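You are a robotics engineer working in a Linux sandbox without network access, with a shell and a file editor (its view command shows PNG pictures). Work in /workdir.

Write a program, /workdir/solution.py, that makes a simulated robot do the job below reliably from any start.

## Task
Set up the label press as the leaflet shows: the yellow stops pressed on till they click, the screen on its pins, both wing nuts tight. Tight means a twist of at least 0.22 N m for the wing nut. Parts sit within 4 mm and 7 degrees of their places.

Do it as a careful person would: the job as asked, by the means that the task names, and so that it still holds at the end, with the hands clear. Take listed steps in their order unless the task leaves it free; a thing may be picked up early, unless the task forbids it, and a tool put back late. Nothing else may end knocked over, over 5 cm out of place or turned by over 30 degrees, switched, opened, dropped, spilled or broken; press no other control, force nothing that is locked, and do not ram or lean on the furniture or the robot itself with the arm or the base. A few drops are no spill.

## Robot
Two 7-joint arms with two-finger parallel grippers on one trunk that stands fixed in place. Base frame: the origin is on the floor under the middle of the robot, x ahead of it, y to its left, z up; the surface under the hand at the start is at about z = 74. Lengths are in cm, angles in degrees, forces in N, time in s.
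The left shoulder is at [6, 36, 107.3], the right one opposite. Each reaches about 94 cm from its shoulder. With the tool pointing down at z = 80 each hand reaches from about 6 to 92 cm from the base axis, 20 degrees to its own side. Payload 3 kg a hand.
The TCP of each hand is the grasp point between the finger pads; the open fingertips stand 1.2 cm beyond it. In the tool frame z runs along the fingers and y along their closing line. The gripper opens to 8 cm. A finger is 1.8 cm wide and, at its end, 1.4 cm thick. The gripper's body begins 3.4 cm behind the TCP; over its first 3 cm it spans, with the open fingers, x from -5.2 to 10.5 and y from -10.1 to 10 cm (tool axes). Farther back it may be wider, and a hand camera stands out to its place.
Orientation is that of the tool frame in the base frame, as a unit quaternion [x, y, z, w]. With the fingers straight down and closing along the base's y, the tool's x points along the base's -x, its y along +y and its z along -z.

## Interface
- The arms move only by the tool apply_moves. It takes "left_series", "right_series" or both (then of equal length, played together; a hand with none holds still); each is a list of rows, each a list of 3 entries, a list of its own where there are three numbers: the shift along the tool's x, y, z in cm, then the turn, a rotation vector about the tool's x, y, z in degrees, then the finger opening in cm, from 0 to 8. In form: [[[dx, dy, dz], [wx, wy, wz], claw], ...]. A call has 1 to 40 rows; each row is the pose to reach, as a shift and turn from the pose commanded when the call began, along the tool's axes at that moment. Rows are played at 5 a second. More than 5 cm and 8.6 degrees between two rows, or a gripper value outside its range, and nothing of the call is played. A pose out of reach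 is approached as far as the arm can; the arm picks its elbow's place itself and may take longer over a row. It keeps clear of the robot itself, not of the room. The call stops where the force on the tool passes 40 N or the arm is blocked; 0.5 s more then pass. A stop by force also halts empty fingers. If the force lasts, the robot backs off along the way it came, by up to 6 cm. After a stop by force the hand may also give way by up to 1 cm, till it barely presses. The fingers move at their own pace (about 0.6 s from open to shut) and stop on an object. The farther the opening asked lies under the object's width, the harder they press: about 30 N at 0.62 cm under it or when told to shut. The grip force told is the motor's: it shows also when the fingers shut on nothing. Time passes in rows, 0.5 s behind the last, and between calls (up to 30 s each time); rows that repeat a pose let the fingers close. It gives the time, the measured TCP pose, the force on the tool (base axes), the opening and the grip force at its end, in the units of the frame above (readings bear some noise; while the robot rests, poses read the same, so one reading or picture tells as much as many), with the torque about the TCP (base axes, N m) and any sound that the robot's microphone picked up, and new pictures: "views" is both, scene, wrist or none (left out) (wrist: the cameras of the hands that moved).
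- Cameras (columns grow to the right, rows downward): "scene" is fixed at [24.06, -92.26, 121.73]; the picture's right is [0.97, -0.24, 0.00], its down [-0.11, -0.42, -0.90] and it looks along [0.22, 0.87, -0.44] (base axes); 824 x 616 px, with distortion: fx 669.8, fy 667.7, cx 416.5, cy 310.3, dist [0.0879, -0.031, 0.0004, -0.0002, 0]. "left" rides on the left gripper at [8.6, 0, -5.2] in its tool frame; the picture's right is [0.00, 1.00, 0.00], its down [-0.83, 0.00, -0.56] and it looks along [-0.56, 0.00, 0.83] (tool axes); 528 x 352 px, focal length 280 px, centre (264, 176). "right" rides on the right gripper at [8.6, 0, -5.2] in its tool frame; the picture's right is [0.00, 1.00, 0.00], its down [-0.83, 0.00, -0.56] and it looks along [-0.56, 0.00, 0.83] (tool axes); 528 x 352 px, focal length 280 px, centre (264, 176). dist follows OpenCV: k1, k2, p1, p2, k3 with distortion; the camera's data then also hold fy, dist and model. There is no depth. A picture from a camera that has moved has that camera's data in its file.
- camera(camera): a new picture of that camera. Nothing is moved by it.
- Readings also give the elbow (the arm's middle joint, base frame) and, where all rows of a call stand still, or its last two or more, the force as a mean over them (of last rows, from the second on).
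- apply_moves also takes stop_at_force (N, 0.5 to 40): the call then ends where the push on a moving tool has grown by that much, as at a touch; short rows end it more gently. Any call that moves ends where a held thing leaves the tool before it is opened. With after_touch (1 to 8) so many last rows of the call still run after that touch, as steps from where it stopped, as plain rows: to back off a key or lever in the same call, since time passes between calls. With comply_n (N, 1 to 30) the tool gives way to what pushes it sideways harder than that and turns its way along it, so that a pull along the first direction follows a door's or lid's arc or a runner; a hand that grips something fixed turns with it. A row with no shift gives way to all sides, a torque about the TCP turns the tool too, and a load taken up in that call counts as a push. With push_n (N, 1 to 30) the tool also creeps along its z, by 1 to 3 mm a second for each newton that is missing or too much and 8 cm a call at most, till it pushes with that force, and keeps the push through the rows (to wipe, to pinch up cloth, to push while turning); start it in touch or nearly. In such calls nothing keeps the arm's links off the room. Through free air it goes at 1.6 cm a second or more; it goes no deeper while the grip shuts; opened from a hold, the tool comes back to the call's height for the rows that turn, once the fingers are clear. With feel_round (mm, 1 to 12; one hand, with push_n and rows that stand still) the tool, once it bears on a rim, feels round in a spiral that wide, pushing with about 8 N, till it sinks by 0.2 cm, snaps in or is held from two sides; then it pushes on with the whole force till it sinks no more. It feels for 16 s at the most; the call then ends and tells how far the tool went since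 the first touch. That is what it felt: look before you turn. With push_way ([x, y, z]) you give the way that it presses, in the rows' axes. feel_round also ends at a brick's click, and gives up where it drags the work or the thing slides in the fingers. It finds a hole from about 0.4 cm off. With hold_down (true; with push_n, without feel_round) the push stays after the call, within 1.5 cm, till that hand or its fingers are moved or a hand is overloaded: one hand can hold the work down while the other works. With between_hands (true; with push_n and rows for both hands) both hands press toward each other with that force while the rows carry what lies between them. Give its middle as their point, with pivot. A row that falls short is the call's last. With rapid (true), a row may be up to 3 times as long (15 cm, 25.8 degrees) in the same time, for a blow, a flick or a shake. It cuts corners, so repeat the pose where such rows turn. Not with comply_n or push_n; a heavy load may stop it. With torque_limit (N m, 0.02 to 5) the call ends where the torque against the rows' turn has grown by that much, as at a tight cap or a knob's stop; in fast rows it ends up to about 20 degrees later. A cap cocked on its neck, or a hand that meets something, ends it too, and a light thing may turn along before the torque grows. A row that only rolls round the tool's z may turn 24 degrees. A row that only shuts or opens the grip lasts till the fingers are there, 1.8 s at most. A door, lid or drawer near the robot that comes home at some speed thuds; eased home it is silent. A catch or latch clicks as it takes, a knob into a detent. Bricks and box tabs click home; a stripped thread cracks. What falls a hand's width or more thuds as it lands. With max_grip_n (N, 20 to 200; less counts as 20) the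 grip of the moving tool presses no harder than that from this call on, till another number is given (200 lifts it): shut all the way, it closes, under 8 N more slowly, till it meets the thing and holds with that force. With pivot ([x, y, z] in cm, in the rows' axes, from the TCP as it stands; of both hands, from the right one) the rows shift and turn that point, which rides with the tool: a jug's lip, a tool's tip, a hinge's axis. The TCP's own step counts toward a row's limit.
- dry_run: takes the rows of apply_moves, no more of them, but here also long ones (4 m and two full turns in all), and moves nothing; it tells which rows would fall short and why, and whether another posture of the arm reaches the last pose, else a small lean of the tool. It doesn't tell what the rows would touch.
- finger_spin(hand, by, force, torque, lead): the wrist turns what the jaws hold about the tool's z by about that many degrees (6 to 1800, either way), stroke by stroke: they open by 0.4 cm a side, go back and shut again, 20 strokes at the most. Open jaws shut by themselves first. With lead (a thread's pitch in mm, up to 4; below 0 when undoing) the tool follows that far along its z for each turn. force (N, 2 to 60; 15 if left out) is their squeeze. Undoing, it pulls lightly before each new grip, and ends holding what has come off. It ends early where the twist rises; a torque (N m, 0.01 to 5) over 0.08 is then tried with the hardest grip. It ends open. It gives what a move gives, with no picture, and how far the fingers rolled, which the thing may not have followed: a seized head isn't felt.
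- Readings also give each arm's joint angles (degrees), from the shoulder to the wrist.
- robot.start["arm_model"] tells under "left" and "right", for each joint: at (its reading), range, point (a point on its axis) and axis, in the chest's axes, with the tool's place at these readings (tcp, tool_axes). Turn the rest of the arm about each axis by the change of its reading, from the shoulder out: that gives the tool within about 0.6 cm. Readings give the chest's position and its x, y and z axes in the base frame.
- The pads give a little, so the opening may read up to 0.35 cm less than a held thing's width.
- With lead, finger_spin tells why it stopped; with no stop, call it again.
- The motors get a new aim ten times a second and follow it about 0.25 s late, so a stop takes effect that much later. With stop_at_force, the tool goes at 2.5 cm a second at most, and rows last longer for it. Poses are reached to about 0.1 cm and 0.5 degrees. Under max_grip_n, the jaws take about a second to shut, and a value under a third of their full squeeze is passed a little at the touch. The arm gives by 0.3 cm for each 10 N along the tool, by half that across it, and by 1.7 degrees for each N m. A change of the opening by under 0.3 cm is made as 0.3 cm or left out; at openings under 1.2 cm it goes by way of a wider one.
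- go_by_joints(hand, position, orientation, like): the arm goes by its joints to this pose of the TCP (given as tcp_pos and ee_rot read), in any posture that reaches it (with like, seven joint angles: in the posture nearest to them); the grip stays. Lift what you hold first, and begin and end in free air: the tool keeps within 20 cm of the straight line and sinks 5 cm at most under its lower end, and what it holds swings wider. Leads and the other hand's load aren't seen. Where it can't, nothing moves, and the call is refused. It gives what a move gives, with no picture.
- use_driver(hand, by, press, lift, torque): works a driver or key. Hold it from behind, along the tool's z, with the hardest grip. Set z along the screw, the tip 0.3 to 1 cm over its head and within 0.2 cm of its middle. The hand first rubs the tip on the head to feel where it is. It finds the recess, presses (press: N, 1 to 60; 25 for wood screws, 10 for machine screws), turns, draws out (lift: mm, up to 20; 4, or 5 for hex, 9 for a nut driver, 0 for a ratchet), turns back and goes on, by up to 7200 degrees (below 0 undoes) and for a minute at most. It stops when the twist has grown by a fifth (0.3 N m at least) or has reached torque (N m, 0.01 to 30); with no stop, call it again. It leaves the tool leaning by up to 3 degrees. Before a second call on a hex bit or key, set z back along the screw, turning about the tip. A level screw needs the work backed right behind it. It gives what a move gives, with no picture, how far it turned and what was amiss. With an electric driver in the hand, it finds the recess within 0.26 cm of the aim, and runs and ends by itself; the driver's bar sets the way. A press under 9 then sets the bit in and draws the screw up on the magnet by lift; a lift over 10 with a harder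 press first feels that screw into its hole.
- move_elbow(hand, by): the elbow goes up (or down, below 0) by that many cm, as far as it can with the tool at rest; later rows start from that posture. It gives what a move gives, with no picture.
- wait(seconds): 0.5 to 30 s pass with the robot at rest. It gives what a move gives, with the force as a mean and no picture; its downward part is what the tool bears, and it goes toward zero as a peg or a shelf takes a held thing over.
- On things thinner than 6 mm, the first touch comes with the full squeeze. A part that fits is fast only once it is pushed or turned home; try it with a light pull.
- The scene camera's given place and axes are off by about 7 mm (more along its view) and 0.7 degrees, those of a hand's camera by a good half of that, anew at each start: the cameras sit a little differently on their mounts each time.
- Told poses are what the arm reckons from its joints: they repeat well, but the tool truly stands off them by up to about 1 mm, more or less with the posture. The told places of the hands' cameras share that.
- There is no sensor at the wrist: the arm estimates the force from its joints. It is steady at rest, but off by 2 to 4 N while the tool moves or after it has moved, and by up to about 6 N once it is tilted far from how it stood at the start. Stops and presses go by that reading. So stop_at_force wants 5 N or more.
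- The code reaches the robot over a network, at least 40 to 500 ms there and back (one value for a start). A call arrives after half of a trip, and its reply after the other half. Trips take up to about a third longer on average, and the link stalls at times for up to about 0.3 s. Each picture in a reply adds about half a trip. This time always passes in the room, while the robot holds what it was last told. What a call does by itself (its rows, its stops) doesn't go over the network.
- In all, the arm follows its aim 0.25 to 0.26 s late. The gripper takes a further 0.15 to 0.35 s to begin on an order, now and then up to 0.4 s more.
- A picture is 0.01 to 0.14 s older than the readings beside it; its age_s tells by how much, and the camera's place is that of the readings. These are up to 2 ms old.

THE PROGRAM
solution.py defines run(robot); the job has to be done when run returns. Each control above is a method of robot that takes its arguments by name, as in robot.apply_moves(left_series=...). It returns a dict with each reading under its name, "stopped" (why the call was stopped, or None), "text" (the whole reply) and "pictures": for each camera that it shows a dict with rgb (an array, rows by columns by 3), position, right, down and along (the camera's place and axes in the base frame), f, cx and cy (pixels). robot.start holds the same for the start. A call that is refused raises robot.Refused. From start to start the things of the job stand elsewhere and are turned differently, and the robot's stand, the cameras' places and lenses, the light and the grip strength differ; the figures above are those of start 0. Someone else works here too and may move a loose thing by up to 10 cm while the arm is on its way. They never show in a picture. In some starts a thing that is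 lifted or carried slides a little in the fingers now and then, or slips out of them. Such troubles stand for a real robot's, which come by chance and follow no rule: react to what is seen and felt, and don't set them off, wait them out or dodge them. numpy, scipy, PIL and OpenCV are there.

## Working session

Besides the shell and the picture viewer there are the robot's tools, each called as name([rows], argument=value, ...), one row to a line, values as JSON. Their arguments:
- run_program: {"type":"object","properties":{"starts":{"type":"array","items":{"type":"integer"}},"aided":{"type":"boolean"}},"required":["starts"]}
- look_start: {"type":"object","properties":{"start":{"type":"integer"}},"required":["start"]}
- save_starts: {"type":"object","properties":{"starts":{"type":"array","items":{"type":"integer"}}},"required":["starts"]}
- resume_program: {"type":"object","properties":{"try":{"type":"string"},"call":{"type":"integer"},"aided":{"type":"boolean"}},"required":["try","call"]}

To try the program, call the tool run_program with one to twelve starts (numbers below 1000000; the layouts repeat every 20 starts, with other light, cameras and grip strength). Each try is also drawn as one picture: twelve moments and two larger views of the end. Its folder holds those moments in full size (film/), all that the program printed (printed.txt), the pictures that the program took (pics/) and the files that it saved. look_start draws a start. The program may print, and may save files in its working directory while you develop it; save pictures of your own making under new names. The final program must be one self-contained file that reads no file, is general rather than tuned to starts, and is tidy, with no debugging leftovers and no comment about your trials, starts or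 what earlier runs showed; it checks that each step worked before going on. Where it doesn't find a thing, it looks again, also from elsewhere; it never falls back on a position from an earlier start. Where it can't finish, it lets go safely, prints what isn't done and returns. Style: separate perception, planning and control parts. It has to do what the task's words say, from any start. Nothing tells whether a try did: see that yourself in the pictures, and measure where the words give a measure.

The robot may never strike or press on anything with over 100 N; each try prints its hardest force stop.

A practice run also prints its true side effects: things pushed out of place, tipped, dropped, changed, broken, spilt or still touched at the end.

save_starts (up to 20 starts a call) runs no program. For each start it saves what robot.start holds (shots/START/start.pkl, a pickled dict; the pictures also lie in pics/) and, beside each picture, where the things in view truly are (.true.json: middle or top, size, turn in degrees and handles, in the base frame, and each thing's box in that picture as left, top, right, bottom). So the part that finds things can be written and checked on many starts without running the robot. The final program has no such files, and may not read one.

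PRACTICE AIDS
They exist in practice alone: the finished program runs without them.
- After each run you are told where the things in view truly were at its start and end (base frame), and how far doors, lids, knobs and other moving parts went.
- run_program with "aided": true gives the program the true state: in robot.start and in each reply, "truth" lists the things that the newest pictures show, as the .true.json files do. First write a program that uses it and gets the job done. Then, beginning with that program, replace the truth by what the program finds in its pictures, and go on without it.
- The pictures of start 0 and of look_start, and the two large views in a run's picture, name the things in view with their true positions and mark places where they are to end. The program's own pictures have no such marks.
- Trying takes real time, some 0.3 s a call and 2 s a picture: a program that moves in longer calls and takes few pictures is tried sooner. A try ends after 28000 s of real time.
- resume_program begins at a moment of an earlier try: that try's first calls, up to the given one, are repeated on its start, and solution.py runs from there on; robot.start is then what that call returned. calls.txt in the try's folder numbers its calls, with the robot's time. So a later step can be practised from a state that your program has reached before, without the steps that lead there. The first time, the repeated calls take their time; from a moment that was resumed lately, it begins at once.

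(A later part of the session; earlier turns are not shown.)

run_program(starts=[108,109,116,117,118,124])

```text
start 108: the program ran to its end; ended at 1561 s after 602 calls; force stops 0; side effects: none; picture: runs/053_start108/film.png
truly, at the start (base frame, cm): white platen middle [79.1, 45.7, 75.0], turned 74.0 degrees; rubber screen rest middle [66.0, -49.7, 75.1], turned 14.0 degrees; rubber screen rest middle [72.0, -17.9, 75.1], turned 66.0 degrees; printing screen middle [54.3, 30.3, 75.0], turned 58.0 degrees; clamp bar middle [64.0, -23.1, 75.5], turned -95.0 degrees; thick washer middle [61.5, -34.1, 75.3], turned -95.0 degrees; counterweight middle [38.7, -3.8, 74.6], turned -30.0 degrees; thick washer middle [61.0, -39.5, 75.3], turned -95.0 degrees; counterweight middle [71.4, 27.7, 74.6], turned 131.0 degrees; squeegee middle [40.0, -40.2, 77.0], turned 137.0 degrees; ink pot middle [56.2, 54.7, 76.8], turned -138.0 degrees; yellow lay stop middle [44.4, -17.6, 74.7], turned -3.0 degrees; yellow lay stop middle [83.7, -26.0, 74.7], turned -70.0 degrees; yellow lay stop middle [40.9, -17.7, 74.7], turned -20.0 degrees; wing nut middle [39.1, 5.3, 74.7], turned 59.0 degrees; wing nut middle [40.7, -12.7, 74.7], turned 100.0 degrees
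truly, at the end (base frame, cm): white platen middle [52.0, 2.0, 76.5], turned 90.0 degrees; rubber screen rest middle [44.0, -3.0, 76.6], turned 14.0 degrees; rubber screen rest middle [44.1, 7.0, 76.6], turned 69.0 degrees; printing screen middle [52.0, 2.0, 78.8], turned -90.0 degrees; clamp bar middle [62.0, 2.0, 80.1], turned -89.0 degrees; thick washer middle [62.0, -3.0, 80.5], turned -89.0 degrees; counterweight middle [68.6, 2.0, 79.2], turned 150.0 degrees; thick washer middle [62.0, 7.1, 80.5], turned -89.0 degrees; counterweight middle [68.7, 2.0, 80.4], turned 131.0 degrees; squeegee middle [50.9, -10.5, 78.9], turned 90.0 degrees; ink pot middle [50.9, 14.2, 78.3], turned 147.0 degrees; wing nut middle [62.0, 7.0, 81.7], turned 38.0 degrees; wing nut middle [62.0, -3.0, 81.7], turned -164.0 degrees; slotted block middle [52.5, -36.5, 75.5], turned -90.0 degrees; ribbed rest middle [63.6, -27.8, 74.6], turned -95.0 degrees; hinged press rail middle [63.6, 2.0, 78.5], turned to -0.0 degrees (shut 0.0, open 35.0)
truly, parts that move: hinged press rail turns from 0 (shut) to 35 (open) degrees: -0 at the start, -0 to -0 on the way, -0 at the end
The press is set up.

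start 109: the program ran to its end; ended at 1665 s after 628 calls; force stops 0; side effects: none; picture: runs/053_start109/film.png
truly, at the start (base frame, cm): white platen middle [66.4, 36.3, 75.0], turned -113.0 degrees; rubber screen rest middle [49.9, -30.2, 75.1], turned 30.0 degrees; rubber screen rest middle [51.2, -36.0, 75.1], turned 122.0 degrees; printing screen middle [67.9, 15.0, 75.0], turned 4.0 degrees; clamp bar middle [77.7, -41.7, 75.5], turned -95.0 degrees; thick washer middle [75.3, -52.8, 75.3], turned -95.0 degrees; counterweight middle [48.8, 15.2, 74.6], turned 69.0 degrees; thick washer middle [74.8, -58.2, 75.3], turned -95.0 degrees; counterweight middle [41.2, -4.7, 74.6], turned 0.0 degrees; squeegee middle [41.8, -23.8, 77.0], turned 12.0 degrees; ink pot middle [53.3, 33.7, 76.8], turned 170.0 degrees; yellow lay stop middle [57.3, -60.8, 74.7], turned -29.0 degrees; yellow lay stop middle [69.2, -61.0, 74.7], turned -84.0 degrees; yellow lay stop middle [76.0, -67.5, 74.7], turned -87.0 degrees; wing nut middle [62.4, -40.1, 74.7], turned 118.0 degrees; wing nut middle [42.9, -13.2, 74.7], turned 150.0 degrees
truly, at the end (base frame, cm): rubber screen rest middle [49.0, -18.0, 76.6], turned 107.0 degrees; rubber screen rest middle [49.0, -8.0, 76.6], turned 138.0 degrees; printing screen middle [57.0, -12.9, 78.8], turned -90.0 degrees; clamp bar middle [67.0, -13.0, 80.1], turned -89.0 degrees; thick washer middle [67.0, -7.9, 80.5], turned -180.0 degrees; counterweight middle [73.5, -13.0, 80.4], turned 69.0 degrees; thick washer middle [67.1, -17.9, 80.5], turned -89.0 degrees; counterweight middle [73.6, -13.0, 79.2], turned 0.0 degrees; squeegee middle [55.9, -25.5, 78.9], turned 90.0 degrees; ink pot middle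 [55.9, -1.0, 78.3], turned 95.0 degrees; wing nut middle [67.0, -8.0, 81.7], turned -161.0 degrees; wing nut middle [67.0, -18.0, 81.7], turned -169.0 degrees; hinged press rail middle [68.6, -13.0, 78.5], turned to -0.0 degrees (shut 0.0, open 35.0); slotted block middle [57.5, -51.5, 75.5], turned -90.0 degrees; label press leaflet middle [91.5, -8.2, 87.3], turned -93.0 degrees
truly, parts that move: hinged press rail turns from 0 (shut) to 35 (open) degrees: -0 at the start, -0 to -0 on the way, -0 at the end
The press is set up.

start 116: the program ran to its end; ended at 1992 s after 723 calls; force stops 0; side effects: none; picture: runs/053_start116/film.png
truly, at the start (base frame, cm): white platen middle [49.1, 23.4, 75.0], turned 123.0 degrees; rubber screen rest middle [64.5, -58.2, 75.1], turned -53.0 degrees; rubber screen rest middle [56.3, -35.1, 75.1], turned -143.0 degrees; printing screen middle [69.4, 23.2, 75.0], turned 7.0 degrees; clamp bar middle [65.0, -34.5, 75.5], turned -90.0 degrees; thick washer middle [63.5, -45.7, 75.3], turned -90.0 degrees; counterweight middle [39.2, 3.6, 74.6], turned 90.0 degrees; thick washer middle [63.5, -51.1, 75.3], turned -90.0 degrees; counterweight middle [39.0, 43.8, 74.6], turned -63.0 degrees; squeegee middle [74.8, -33.1, 77.0], turned 41.0 degrees; ink pot middle [46.1, 12.4, 76.8], turned -122.0 degrees; yellow lay stop middle [42.3, -47.5, 74.7], turned -176.0 degrees; yellow lay stop middle [41.4, -28.1, 74.7], turned -66.0 degrees; yellow lay stop middle [70.9, -20.4, 74.7], turned 72.0 degrees; wing nut middle [49.8, -25.3, 74.7], turned 62.0 degrees; wing nut middle [38.6, -19.6, 74.7], turned -21.0 degrees
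truly, at the end (base frame, cm): rubber screen rest middle [43.9, -13.0, 76.6], turned -53.0 degrees; rubber screen rest middle [43.9, -3.0, 76.6], turned -143.0 degrees; printing screen middle [52.0, -7.9, 78.8], turned -90.0 degrees; clamp bar middle [62.1, -8.1, 80.1], turned 90.0 degrees; thick washer middle [62.0, -3.0, 80.5], turned -180.0 degrees; counterweight middle [68.7, -8.0, 80.4], turned 85.0 degrees; thick washer middle [62.0, -13.0, 80.5], turned -89.0 degrees; counterweight middle [68.6, -8.0, 79.2], turned -75.0 degrees; squeegee middle [51.0, -20.5, 78.9], turned 90.0 degrees; ink pot middle [50.9, 3.9, 78.3], turned -47.0 degrees; wing nut middle [62.0, -3.0, 81.7], turned 179.0 degrees; wing nut middle [62.0, -13.0, 81.7], turned -170.0 degrees; hinged press rail middle [63.6, -8.0, 78.5], turned to -0.0 degrees (shut 0.0, open 35.0); ribbed rest middle [64.9, -39.7, 74.6], turned -90.0 degrees; slotted block middle [52.5, -46.5, 75.5], turned -90.0 degrees; label press leaflet middle [90.6, -7.6, 87.3], turned -89.0 degrees
truly, parts that move: hinged press rail turns from 0 (shut) to 35 (open) degrees: -0 at the start, -0 to -0 on the way, -0 at the end
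The press is set up.

start 117: the program ran to its end; ended at 1472 s after 595 calls; force stops 1, the hardest at 40 N; side effects: none; picture: runs/053_start117/film.png
truly, at the start (base frame, cm): white platen middle [47.9, 37.1, 75.0], turned -113.0 degrees; rubber screen rest middle [69.1, -28.8, 75.1], turned 91.0 degrees; rubber screen rest middle [44.1, -21.5, 75.1], turned -96.0 degrees; printing screen middle [57.5, 20.5, 75.0], turned 88.0 degrees; clamp bar middle [58.8, -30.2, 75.5], turned -90.0 degrees; thick washer middle [57.3, -41.4, 75.3], turned -90.0 degrees; counterweight middle [39.4, 26.2, 74.6], turned 119.0 degrees; thick washer middle [57.4, -46.8, 75.3], turned -90.0 degrees; counterweight middle [34.6, 17.3, 74.6], turned -28.0 degrees; squeegee middle [32.9, -47.6, 77.0], turned -168.0 degrees; ink pot middle [69.5, 35.5, 76.8], turned -108.0 degrees; yellow lay stop middle [35.3, -20.2, 74.7], turned -38.0 degrees; yellow lay stop middle [35.7, -9.6, 74.7], turned -4.0 degrees; yellow lay stop middle [72.9, -49.6, 74.7], turned 33.0 degrees; wing nut middle [43.9, -26.1, 74.7], turned -28.0 degrees; wing nut middle [35.4, -30.2, 74.7], turned 162.0 degrees
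truly, at the end (base frame, cm): white platen middle [47.0, -2.9, 76.5], turned -90.0 degrees; rubber screen rest middle [39.1, -8.0, 76.6], turned 91.0 degrees; rubber screen rest middle [39.0, 2.1, 76.6], turned -4.0 degrees; printing screen middle [47.0, -3.0, 78.8], turned -89.0 degrees; clamp bar middle [57.1, -3.0, 80.1], turned -90.0 degrees; thick washer middle [56.9, -8.0, 80.5], turned -90.0 degrees; counterweight middle [63.7, -3.0, 80.4], turned 119.0 degrees; thick washer middle [57.0, 2.0, 80.5], turned 180.0 degrees; counterweight middle [63.7, -3.0, 79.2], turned -12.0 degrees; squeegee middle [46.0, -15.5, 78.9], turned -90.0 degrees; ink pot middle [46.1, 9.1, 78.3], turned 177.0 degrees; wing nut middle [57.0, -8.0, 81.7], turned -2.0 degrees; wing nut middle [57.0, 2.0, 81.7], turned -149.0 degrees; hinged press rail middle [58.6, -3.0, 78.5], turned to -0.0 degrees (shut 0.0, open 35.0); ribbed rest middle [58.7, -35.8, 74.6], turned -90.0 degrees; slotted block middle [47.5, -41.5, 75.5], turned -90.0 degrees
truly, parts that move: hinged press rail turns from 0 (shut) to 35 (open) degrees: -0 at the start, -0 to -0 on the way, -0 at the end
The press is set up.

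start 118: the program ran to its end; ended at 1417 s after 601 calls; force stops 0; side effects: none; picture: runs/053_start118/film.png
truly, at the start (base frame, cm): white platen middle [39.4, 47.9, 75.0], turned -162.0 degrees; rubber screen rest middle [32.4, -7.5, 75.1], turned -17.0 degrees; rubber screen rest middle [66.1, -36.7, 75.1], turned -57.0 degrees; printing screen middle [61.7, 27.1, 75.0], turned 73.0 degrees; clamp bar middle [58.1, -27.2, 75.5], turned -83.0 degrees; thick washer middle [57.9, -38.5, 75.3], turned -83.0 degrees; counterweight middle [41.9, -19.9, 74.6], turned -89.0 degrees; thick washer middle [58.5, -43.8, 75.3], turned -83.0 degrees; counterweight middle [37.7, 23.6, 74.6], turned -123.0 degrees; squeegee middle [34.4, -31.8, 77.0], turned 123.0 degrees; ink pot middle [37.9, 31.9, 76.8], turned 166.0 degrees; yellow lay stop middle [51.2, -19.4, 74.7], turned -175.0 degrees; yellow lay stop middle [57.7, -16.0, 74.7], turned -37.0 degrees; yellow lay stop middle [51.5, -28.8, 74.7], turned 10.0 degrees; wing nut middle [32.7, -14.9, 74.7], turned -128.0 degrees; wing nut middle [34.5, 7.2, 74.7], turned -170.0 degrees
truly, at the end (base frame, cm): white platen middle [47.1, 2.0, 76.5], turned -90.0 degrees; rubber screen rest middle [39.0, -2.9, 76.6], turned -17.0 degrees; rubber screen rest middle [39.0, 7.1, 76.6], turned -77.0 degrees; printing screen middle [47.0, 2.0, 78.8], turned -90.0 degrees; clamp bar middle [57.0, 1.9, 80.1], turned 89.0 degrees; thick washer middle [57.0, 7.1, 80.5], turned -90.0 degrees; counterweight middle [63.6, 2.0, 79.2], turned -104.0 degrees; thick washer middle [56.9, -2.9, 80.5], turned -90.0 degrees; counterweight middle [63.7, 2.1, 80.4], turned -26.0 degrees; squeegee middle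 [46.0, -10.5, 78.9], turned 90.0 degrees; ink pot middle [46.1, 14.2, 78.3], turned 91.0 degrees; wing nut middle [57.0, -3.0, 81.7], turned 39.0 degrees; wing nut middle [57.0, 7.0, 81.7], turned 50.0 degrees; ribbed rest middle [58.8, -32.9, 74.6], turned -83.0 degrees; hinged press rail middle [58.6, 2.0, 78.5], turned to -0.0 degrees (shut 0.0, open 35.0); slotted block middle [47.5, -36.5, 75.5], turned -90.0 degrees
truly, parts that move: hinged press rail turns from 0 (shut) to 35 (open) degrees: -0 at the start, -0 to -0 on the way, -0 at the end
The press is set up.

start 124: the program ran to its end; ended at 1761 s after 656 calls; force stops 0; side effects: none; picture: runs/053_start124/film.png
truly, at the start (base frame, cm): white platen middle [53.5, 39.3, 75.0], turned 152.0 degrees; rubber screen rest middle [63.2, -41.5, 75.1], turned -12.0 degrees; rubber screen rest middle [29.5, -29.1, 75.1], turned 131.0 degrees; printing screen middle [49.6, 15.3, 75.0], turned -89.0 degrees; clamp bar middle [53.9, -35.9, 75.5], turned -86.0 degrees; thick washer middle [53.2, -47.2, 75.3], turned -86.0 degrees; counterweight middle [28.5, -1.9, 74.6], turned 91.0 degrees; thick washer middle [53.6, -52.6, 75.3], turned -86.0 degrees; counterweight middle [35.8, 17.2, 74.6], turned -72.0 degrees; squeegee middle [59.7, -57.7, 74.9], turned 85.0 degrees; yellow lay stop middle [36.3, -53.4, 74.7], turned 69.0 degrees; yellow lay stop middle [58.1, -19.1, 74.7], turned -74.0 degrees; yellow lay stop middle [63.8, -36.8, 74.7], turned 113.0 degrees; wing nut middle [29.2, -21.5, 74.7], turned -98.0 degrees; wing nut middle [45.3, -25.0, 74.7], turned -49.0 degrees; hinged press rail middle [53.6, -8.0, 78.5], turned to -0.0 degrees (shut 0.0, open 35.0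)
truly, at the end (base frame, cm): rubber screen rest middle [34.0, -3.0, 76.6], turned -11.0 degrees; rubber screen rest middle [34.0, -12.9, 76.6], turned 116.0 degrees; printing screen middle [42.0, -7.9, 78.8], turned -90.0 degrees; clamp bar middle [52.1, -8.0, 80.1], turned 90.0 degrees; thick washer middle [52.0, -13.0, 80.5], turned -90.0 degrees; counterweight middle [58.7, -8.0, 80.4], turned -89.0 degrees; thick washer middle [52.0, -3.0, 80.5], turned 0.0 degrees; counterweight middle [58.6, -7.9, 79.2], turned -73.0 degrees; squeegee middle [41.0, -20.4, 78.9], turned 90.0 degrees; ink pot middle [41.1, 4.0, 78.3], turned -86.0 degrees; wing nut middle [52.0, -3.0, 81.7], turned -145.0 degrees; wing nut middle [52.0, -13.0, 81.7], turned 172.0 degrees; hinged press rail middle [53.6, -8.0, 78.5], turned to -0.0 degrees (shut 0.0, open 35.0); label press leaflet middle [72.9, -4.1, 87.3], turned -86.0 degrees; ribbed rest middle [54.2, -41.2, 74.6], turned -86.0 degrees; black-lidded ink tub middle [83.5, 41.0, 79.2], turned -65.0 degrees
truly, parts that move: hinged press rail turns from 0 (shut) to 35 (open) degrees: -0 at the start, -0 to -0 on the way, -0 at the end
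The press is set up.
```

```bash
cd /workdir; cmp solution.py dev/final_v2.py && echo same; for r in runs/051_* runs/053_*; do cmp -s $r/solution.py solution.py && echo -n "ok "; python3 - $r <<'E'
import sys
L=[l.split() for l in open(sys.argv[1]+'/calls.txt')]
L=[(int(l[0]),float(l[1]),l[3]) for l in L if l[0].isdigit()]
print(sys.argv[1],[(n,round(t-t0,1),L[i+2][2][0]) for i,((n,t,k),(_,t0,_)) in enumerate(zip(L[1:],L)) if k=='wait'])
E
done; python3 - <<'E'
import glob,json,numpy as np,cv2
runs=sorted(glob.glob('/workdir/runs/051_*')+glob.glob('/workdir/runs/053_*'))
C={132:(62,2),114:(52,-13),119:(52,-13),100:(42,-3),106:(57,7),110:(42,-3),108:(52,2),109:(57,-13),116:(52,-8),117:(47,-3),118:(47,2),124:(42,-8)}
ims=[]
for r in runs:
    s=int(r.split('start')[1]); p=np.array([C[s][0]-2,C[s][1]+1,76.5]); best=None
    for f in sorted(glob.glob(r+'/pics/*t.png'),key=lambda f:int(f.split('/')[-1].split('_')[0])):
        j=json.load(open(f[:-4]+'.json')); d=p-j['position']; z=d@j['along']
        if not 8<z<24: continue
        u=j['cx']+j['f']*(d@j['right'])/z; v=j['cy']+j['f']*(d@j['down'])/z
        if not(90<u<440 and 40<v<260): continue
        im=cv2.imread(f); k=200/(j['f']*9/z)
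        c=cv2.warpAffine(im,np.array([[k,0,200-k*u],[0,k,150-k*v]]),(400,300),flags=cv2.INTER_CUBIC)
        h=cv2.cvtColor(c,cv2.COLOR_BGR2HSV)
        white=((h[...,1]<45)&(h[...,2]>110))[110:190,160:240].mean(); green=((h[...,0]>65)&(h[...,0]<95)&(h[...,1]>120)).mean()
        y=((h[...,0]>19)&(h[...,0]<32)&(h[...,1]>190)).astype(np.uint8); n=(cv2.connectedComponentsWithStats(y)[2][1:,4]>120).sum()
        sc=min(white,.4)+.3*min(n,3)-10*green
        if best is None or sc>=best[0]: best=sc,c,f
    cv2.putText(best[1],f'{s} {best[2].split("/")[-1]}',(4,16),0,.55,(0,0,255),2); ims.append(best[1])
cv2.imwrite('/tmp/a.png',np.vstack([np.hstack(ims[i:i+4]) for i in range(0,12,4)]))
E
```

```text
same
ok runs/051_start100 [(193, 1.1, 'a')]
ok runs/051_start106 []
ok runs/051_start110 [(290, 1.7, 'a'), (321, 1.6, 'a'), (500, 1.7, 'a')]
ok runs/051_start114 [(184, 1.6, 'a'), (448, 1.1, 'a'), (535, 1.1, 'a'), (545, 1.6, 'a')]
ok runs/051_start119 [(380, 1.3, 'a')]
ok runs/051_start132 []
ok runs/053_start108 [(312, 1.9, 'a'), (525, 1.4, 'a')]
ok runs/053_start109 [(128, 1.9, 'a'), (218, 1.5, 'a')]
ok runs/053_start116 [(136, 1.9, 'a'), (509, 1.4, 'a'), (636, 1.5, 'a')]
ok runs/053_start117 []
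ok runs/053_start118 [(418, 1.3, 'a'), (522, 1.2, 'a'), (531, 1.8, 'a')]
ok runs/053_start124 []
```

View /tmp/a.png

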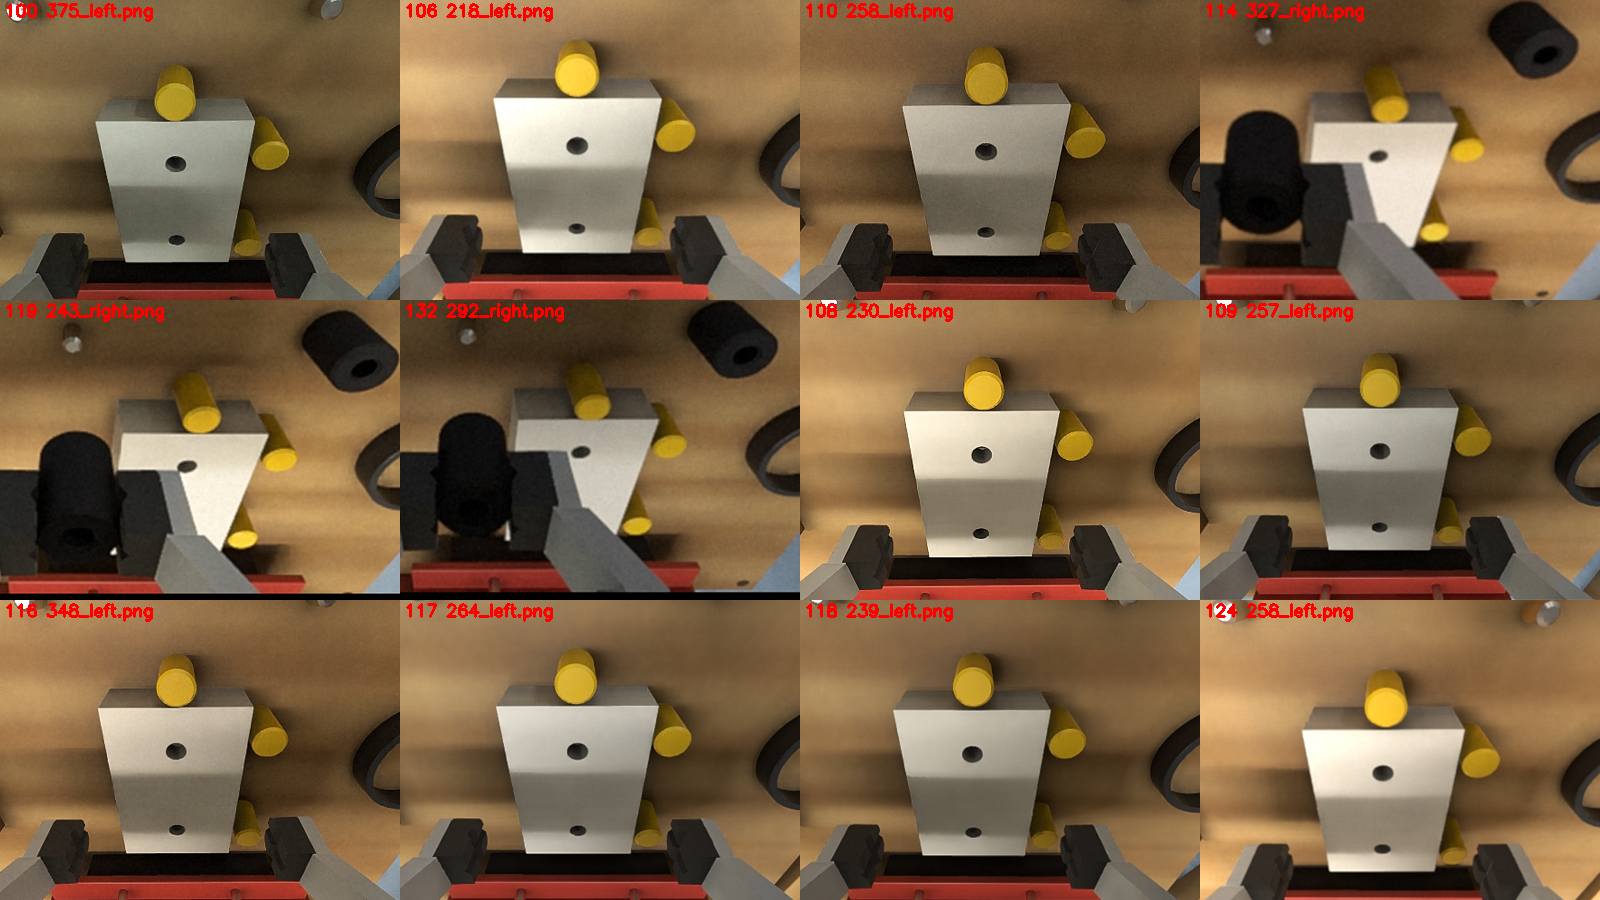

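```bash
cd /workdir; python3 - <<'E'
import glob,numpy as np,cv2
ev={'051_start110':[290,321,500],'051_start114':[184,545],'053_start108':[312],'053_start109':[128],'053_start116':[136],'053_start118':[531]}
ims=[]
for r,ns in ev.items():
    cams=[int(l.split()[0]) for l in open(f'runs/{r}/calls.txt') if l.split()[-1]=='camera']
    fs=[f for f in sorted(glob.glob(f'runs/{r}/pics/*t.png'),key=lambda f:int(f.split('/')[-1].split('_')[0])) if not f.split('/')[-1].startswith('000')]
    assert len(fs)==len(cams),(len(fs),len(cams))
    for n in ns:
        i=int(np.searchsorted(cams,n))
        for k in (i-1,i):
            im=cv2.resize(cv2.imread(fs[k]),(264,176)); cv2.putText(im,f'{r[-3:]} call {cams[k]}',(3,13),0,.45,(0,0,255),1); ims.append(im)
cv2.imwrite('/tmp/a.png',np.vstack([np.hstack(ims[i:i+6]) for i in range(0,18,6)]))
E
grep -n -i "start[0-9 ]\|trial\|debug\|TODO\|earlier run" solution.py | grep "#\|\"\"\"" ; md5sum solution.py dev/final_v2.py
```

```text
75:    """Even steps from start to end, none longer than the spacing."""
1682:    """Poses from start to goal: up, over everything with the fingers pointing down, and down again."""
85923bb3eb3a6909ea229e40c125f35a  solution.py
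85923bb3eb3a6909ea229e40c125f35a  dev/final_v2.py
```

View /tmp/a.png

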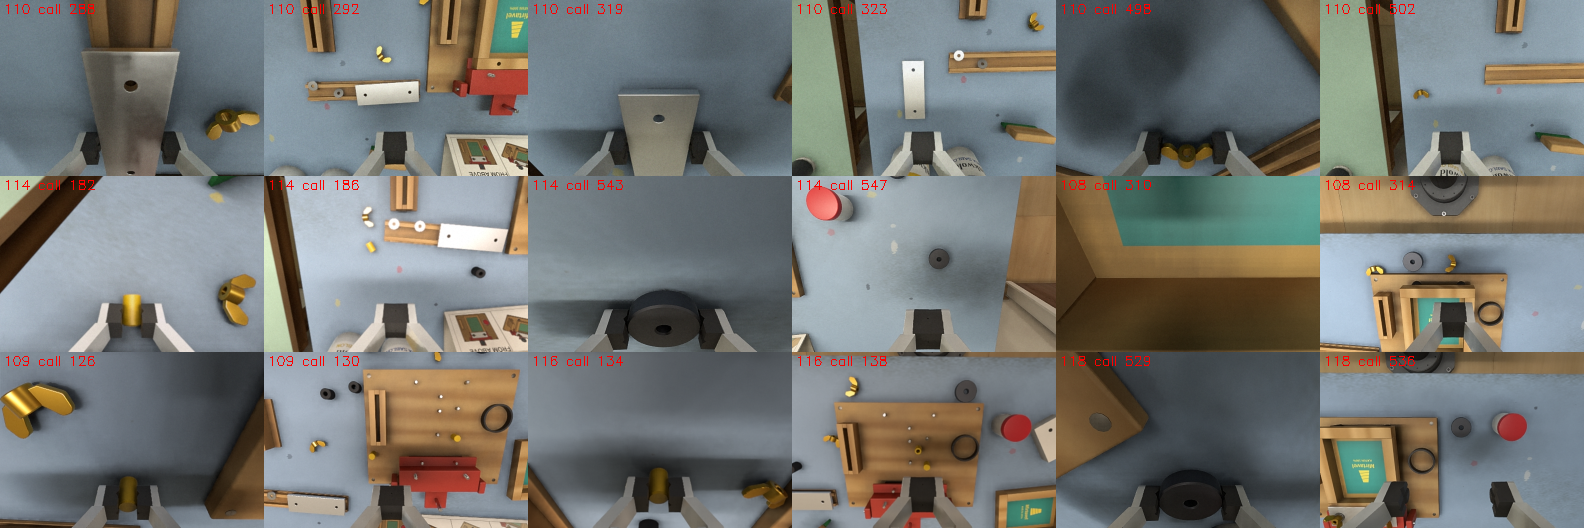

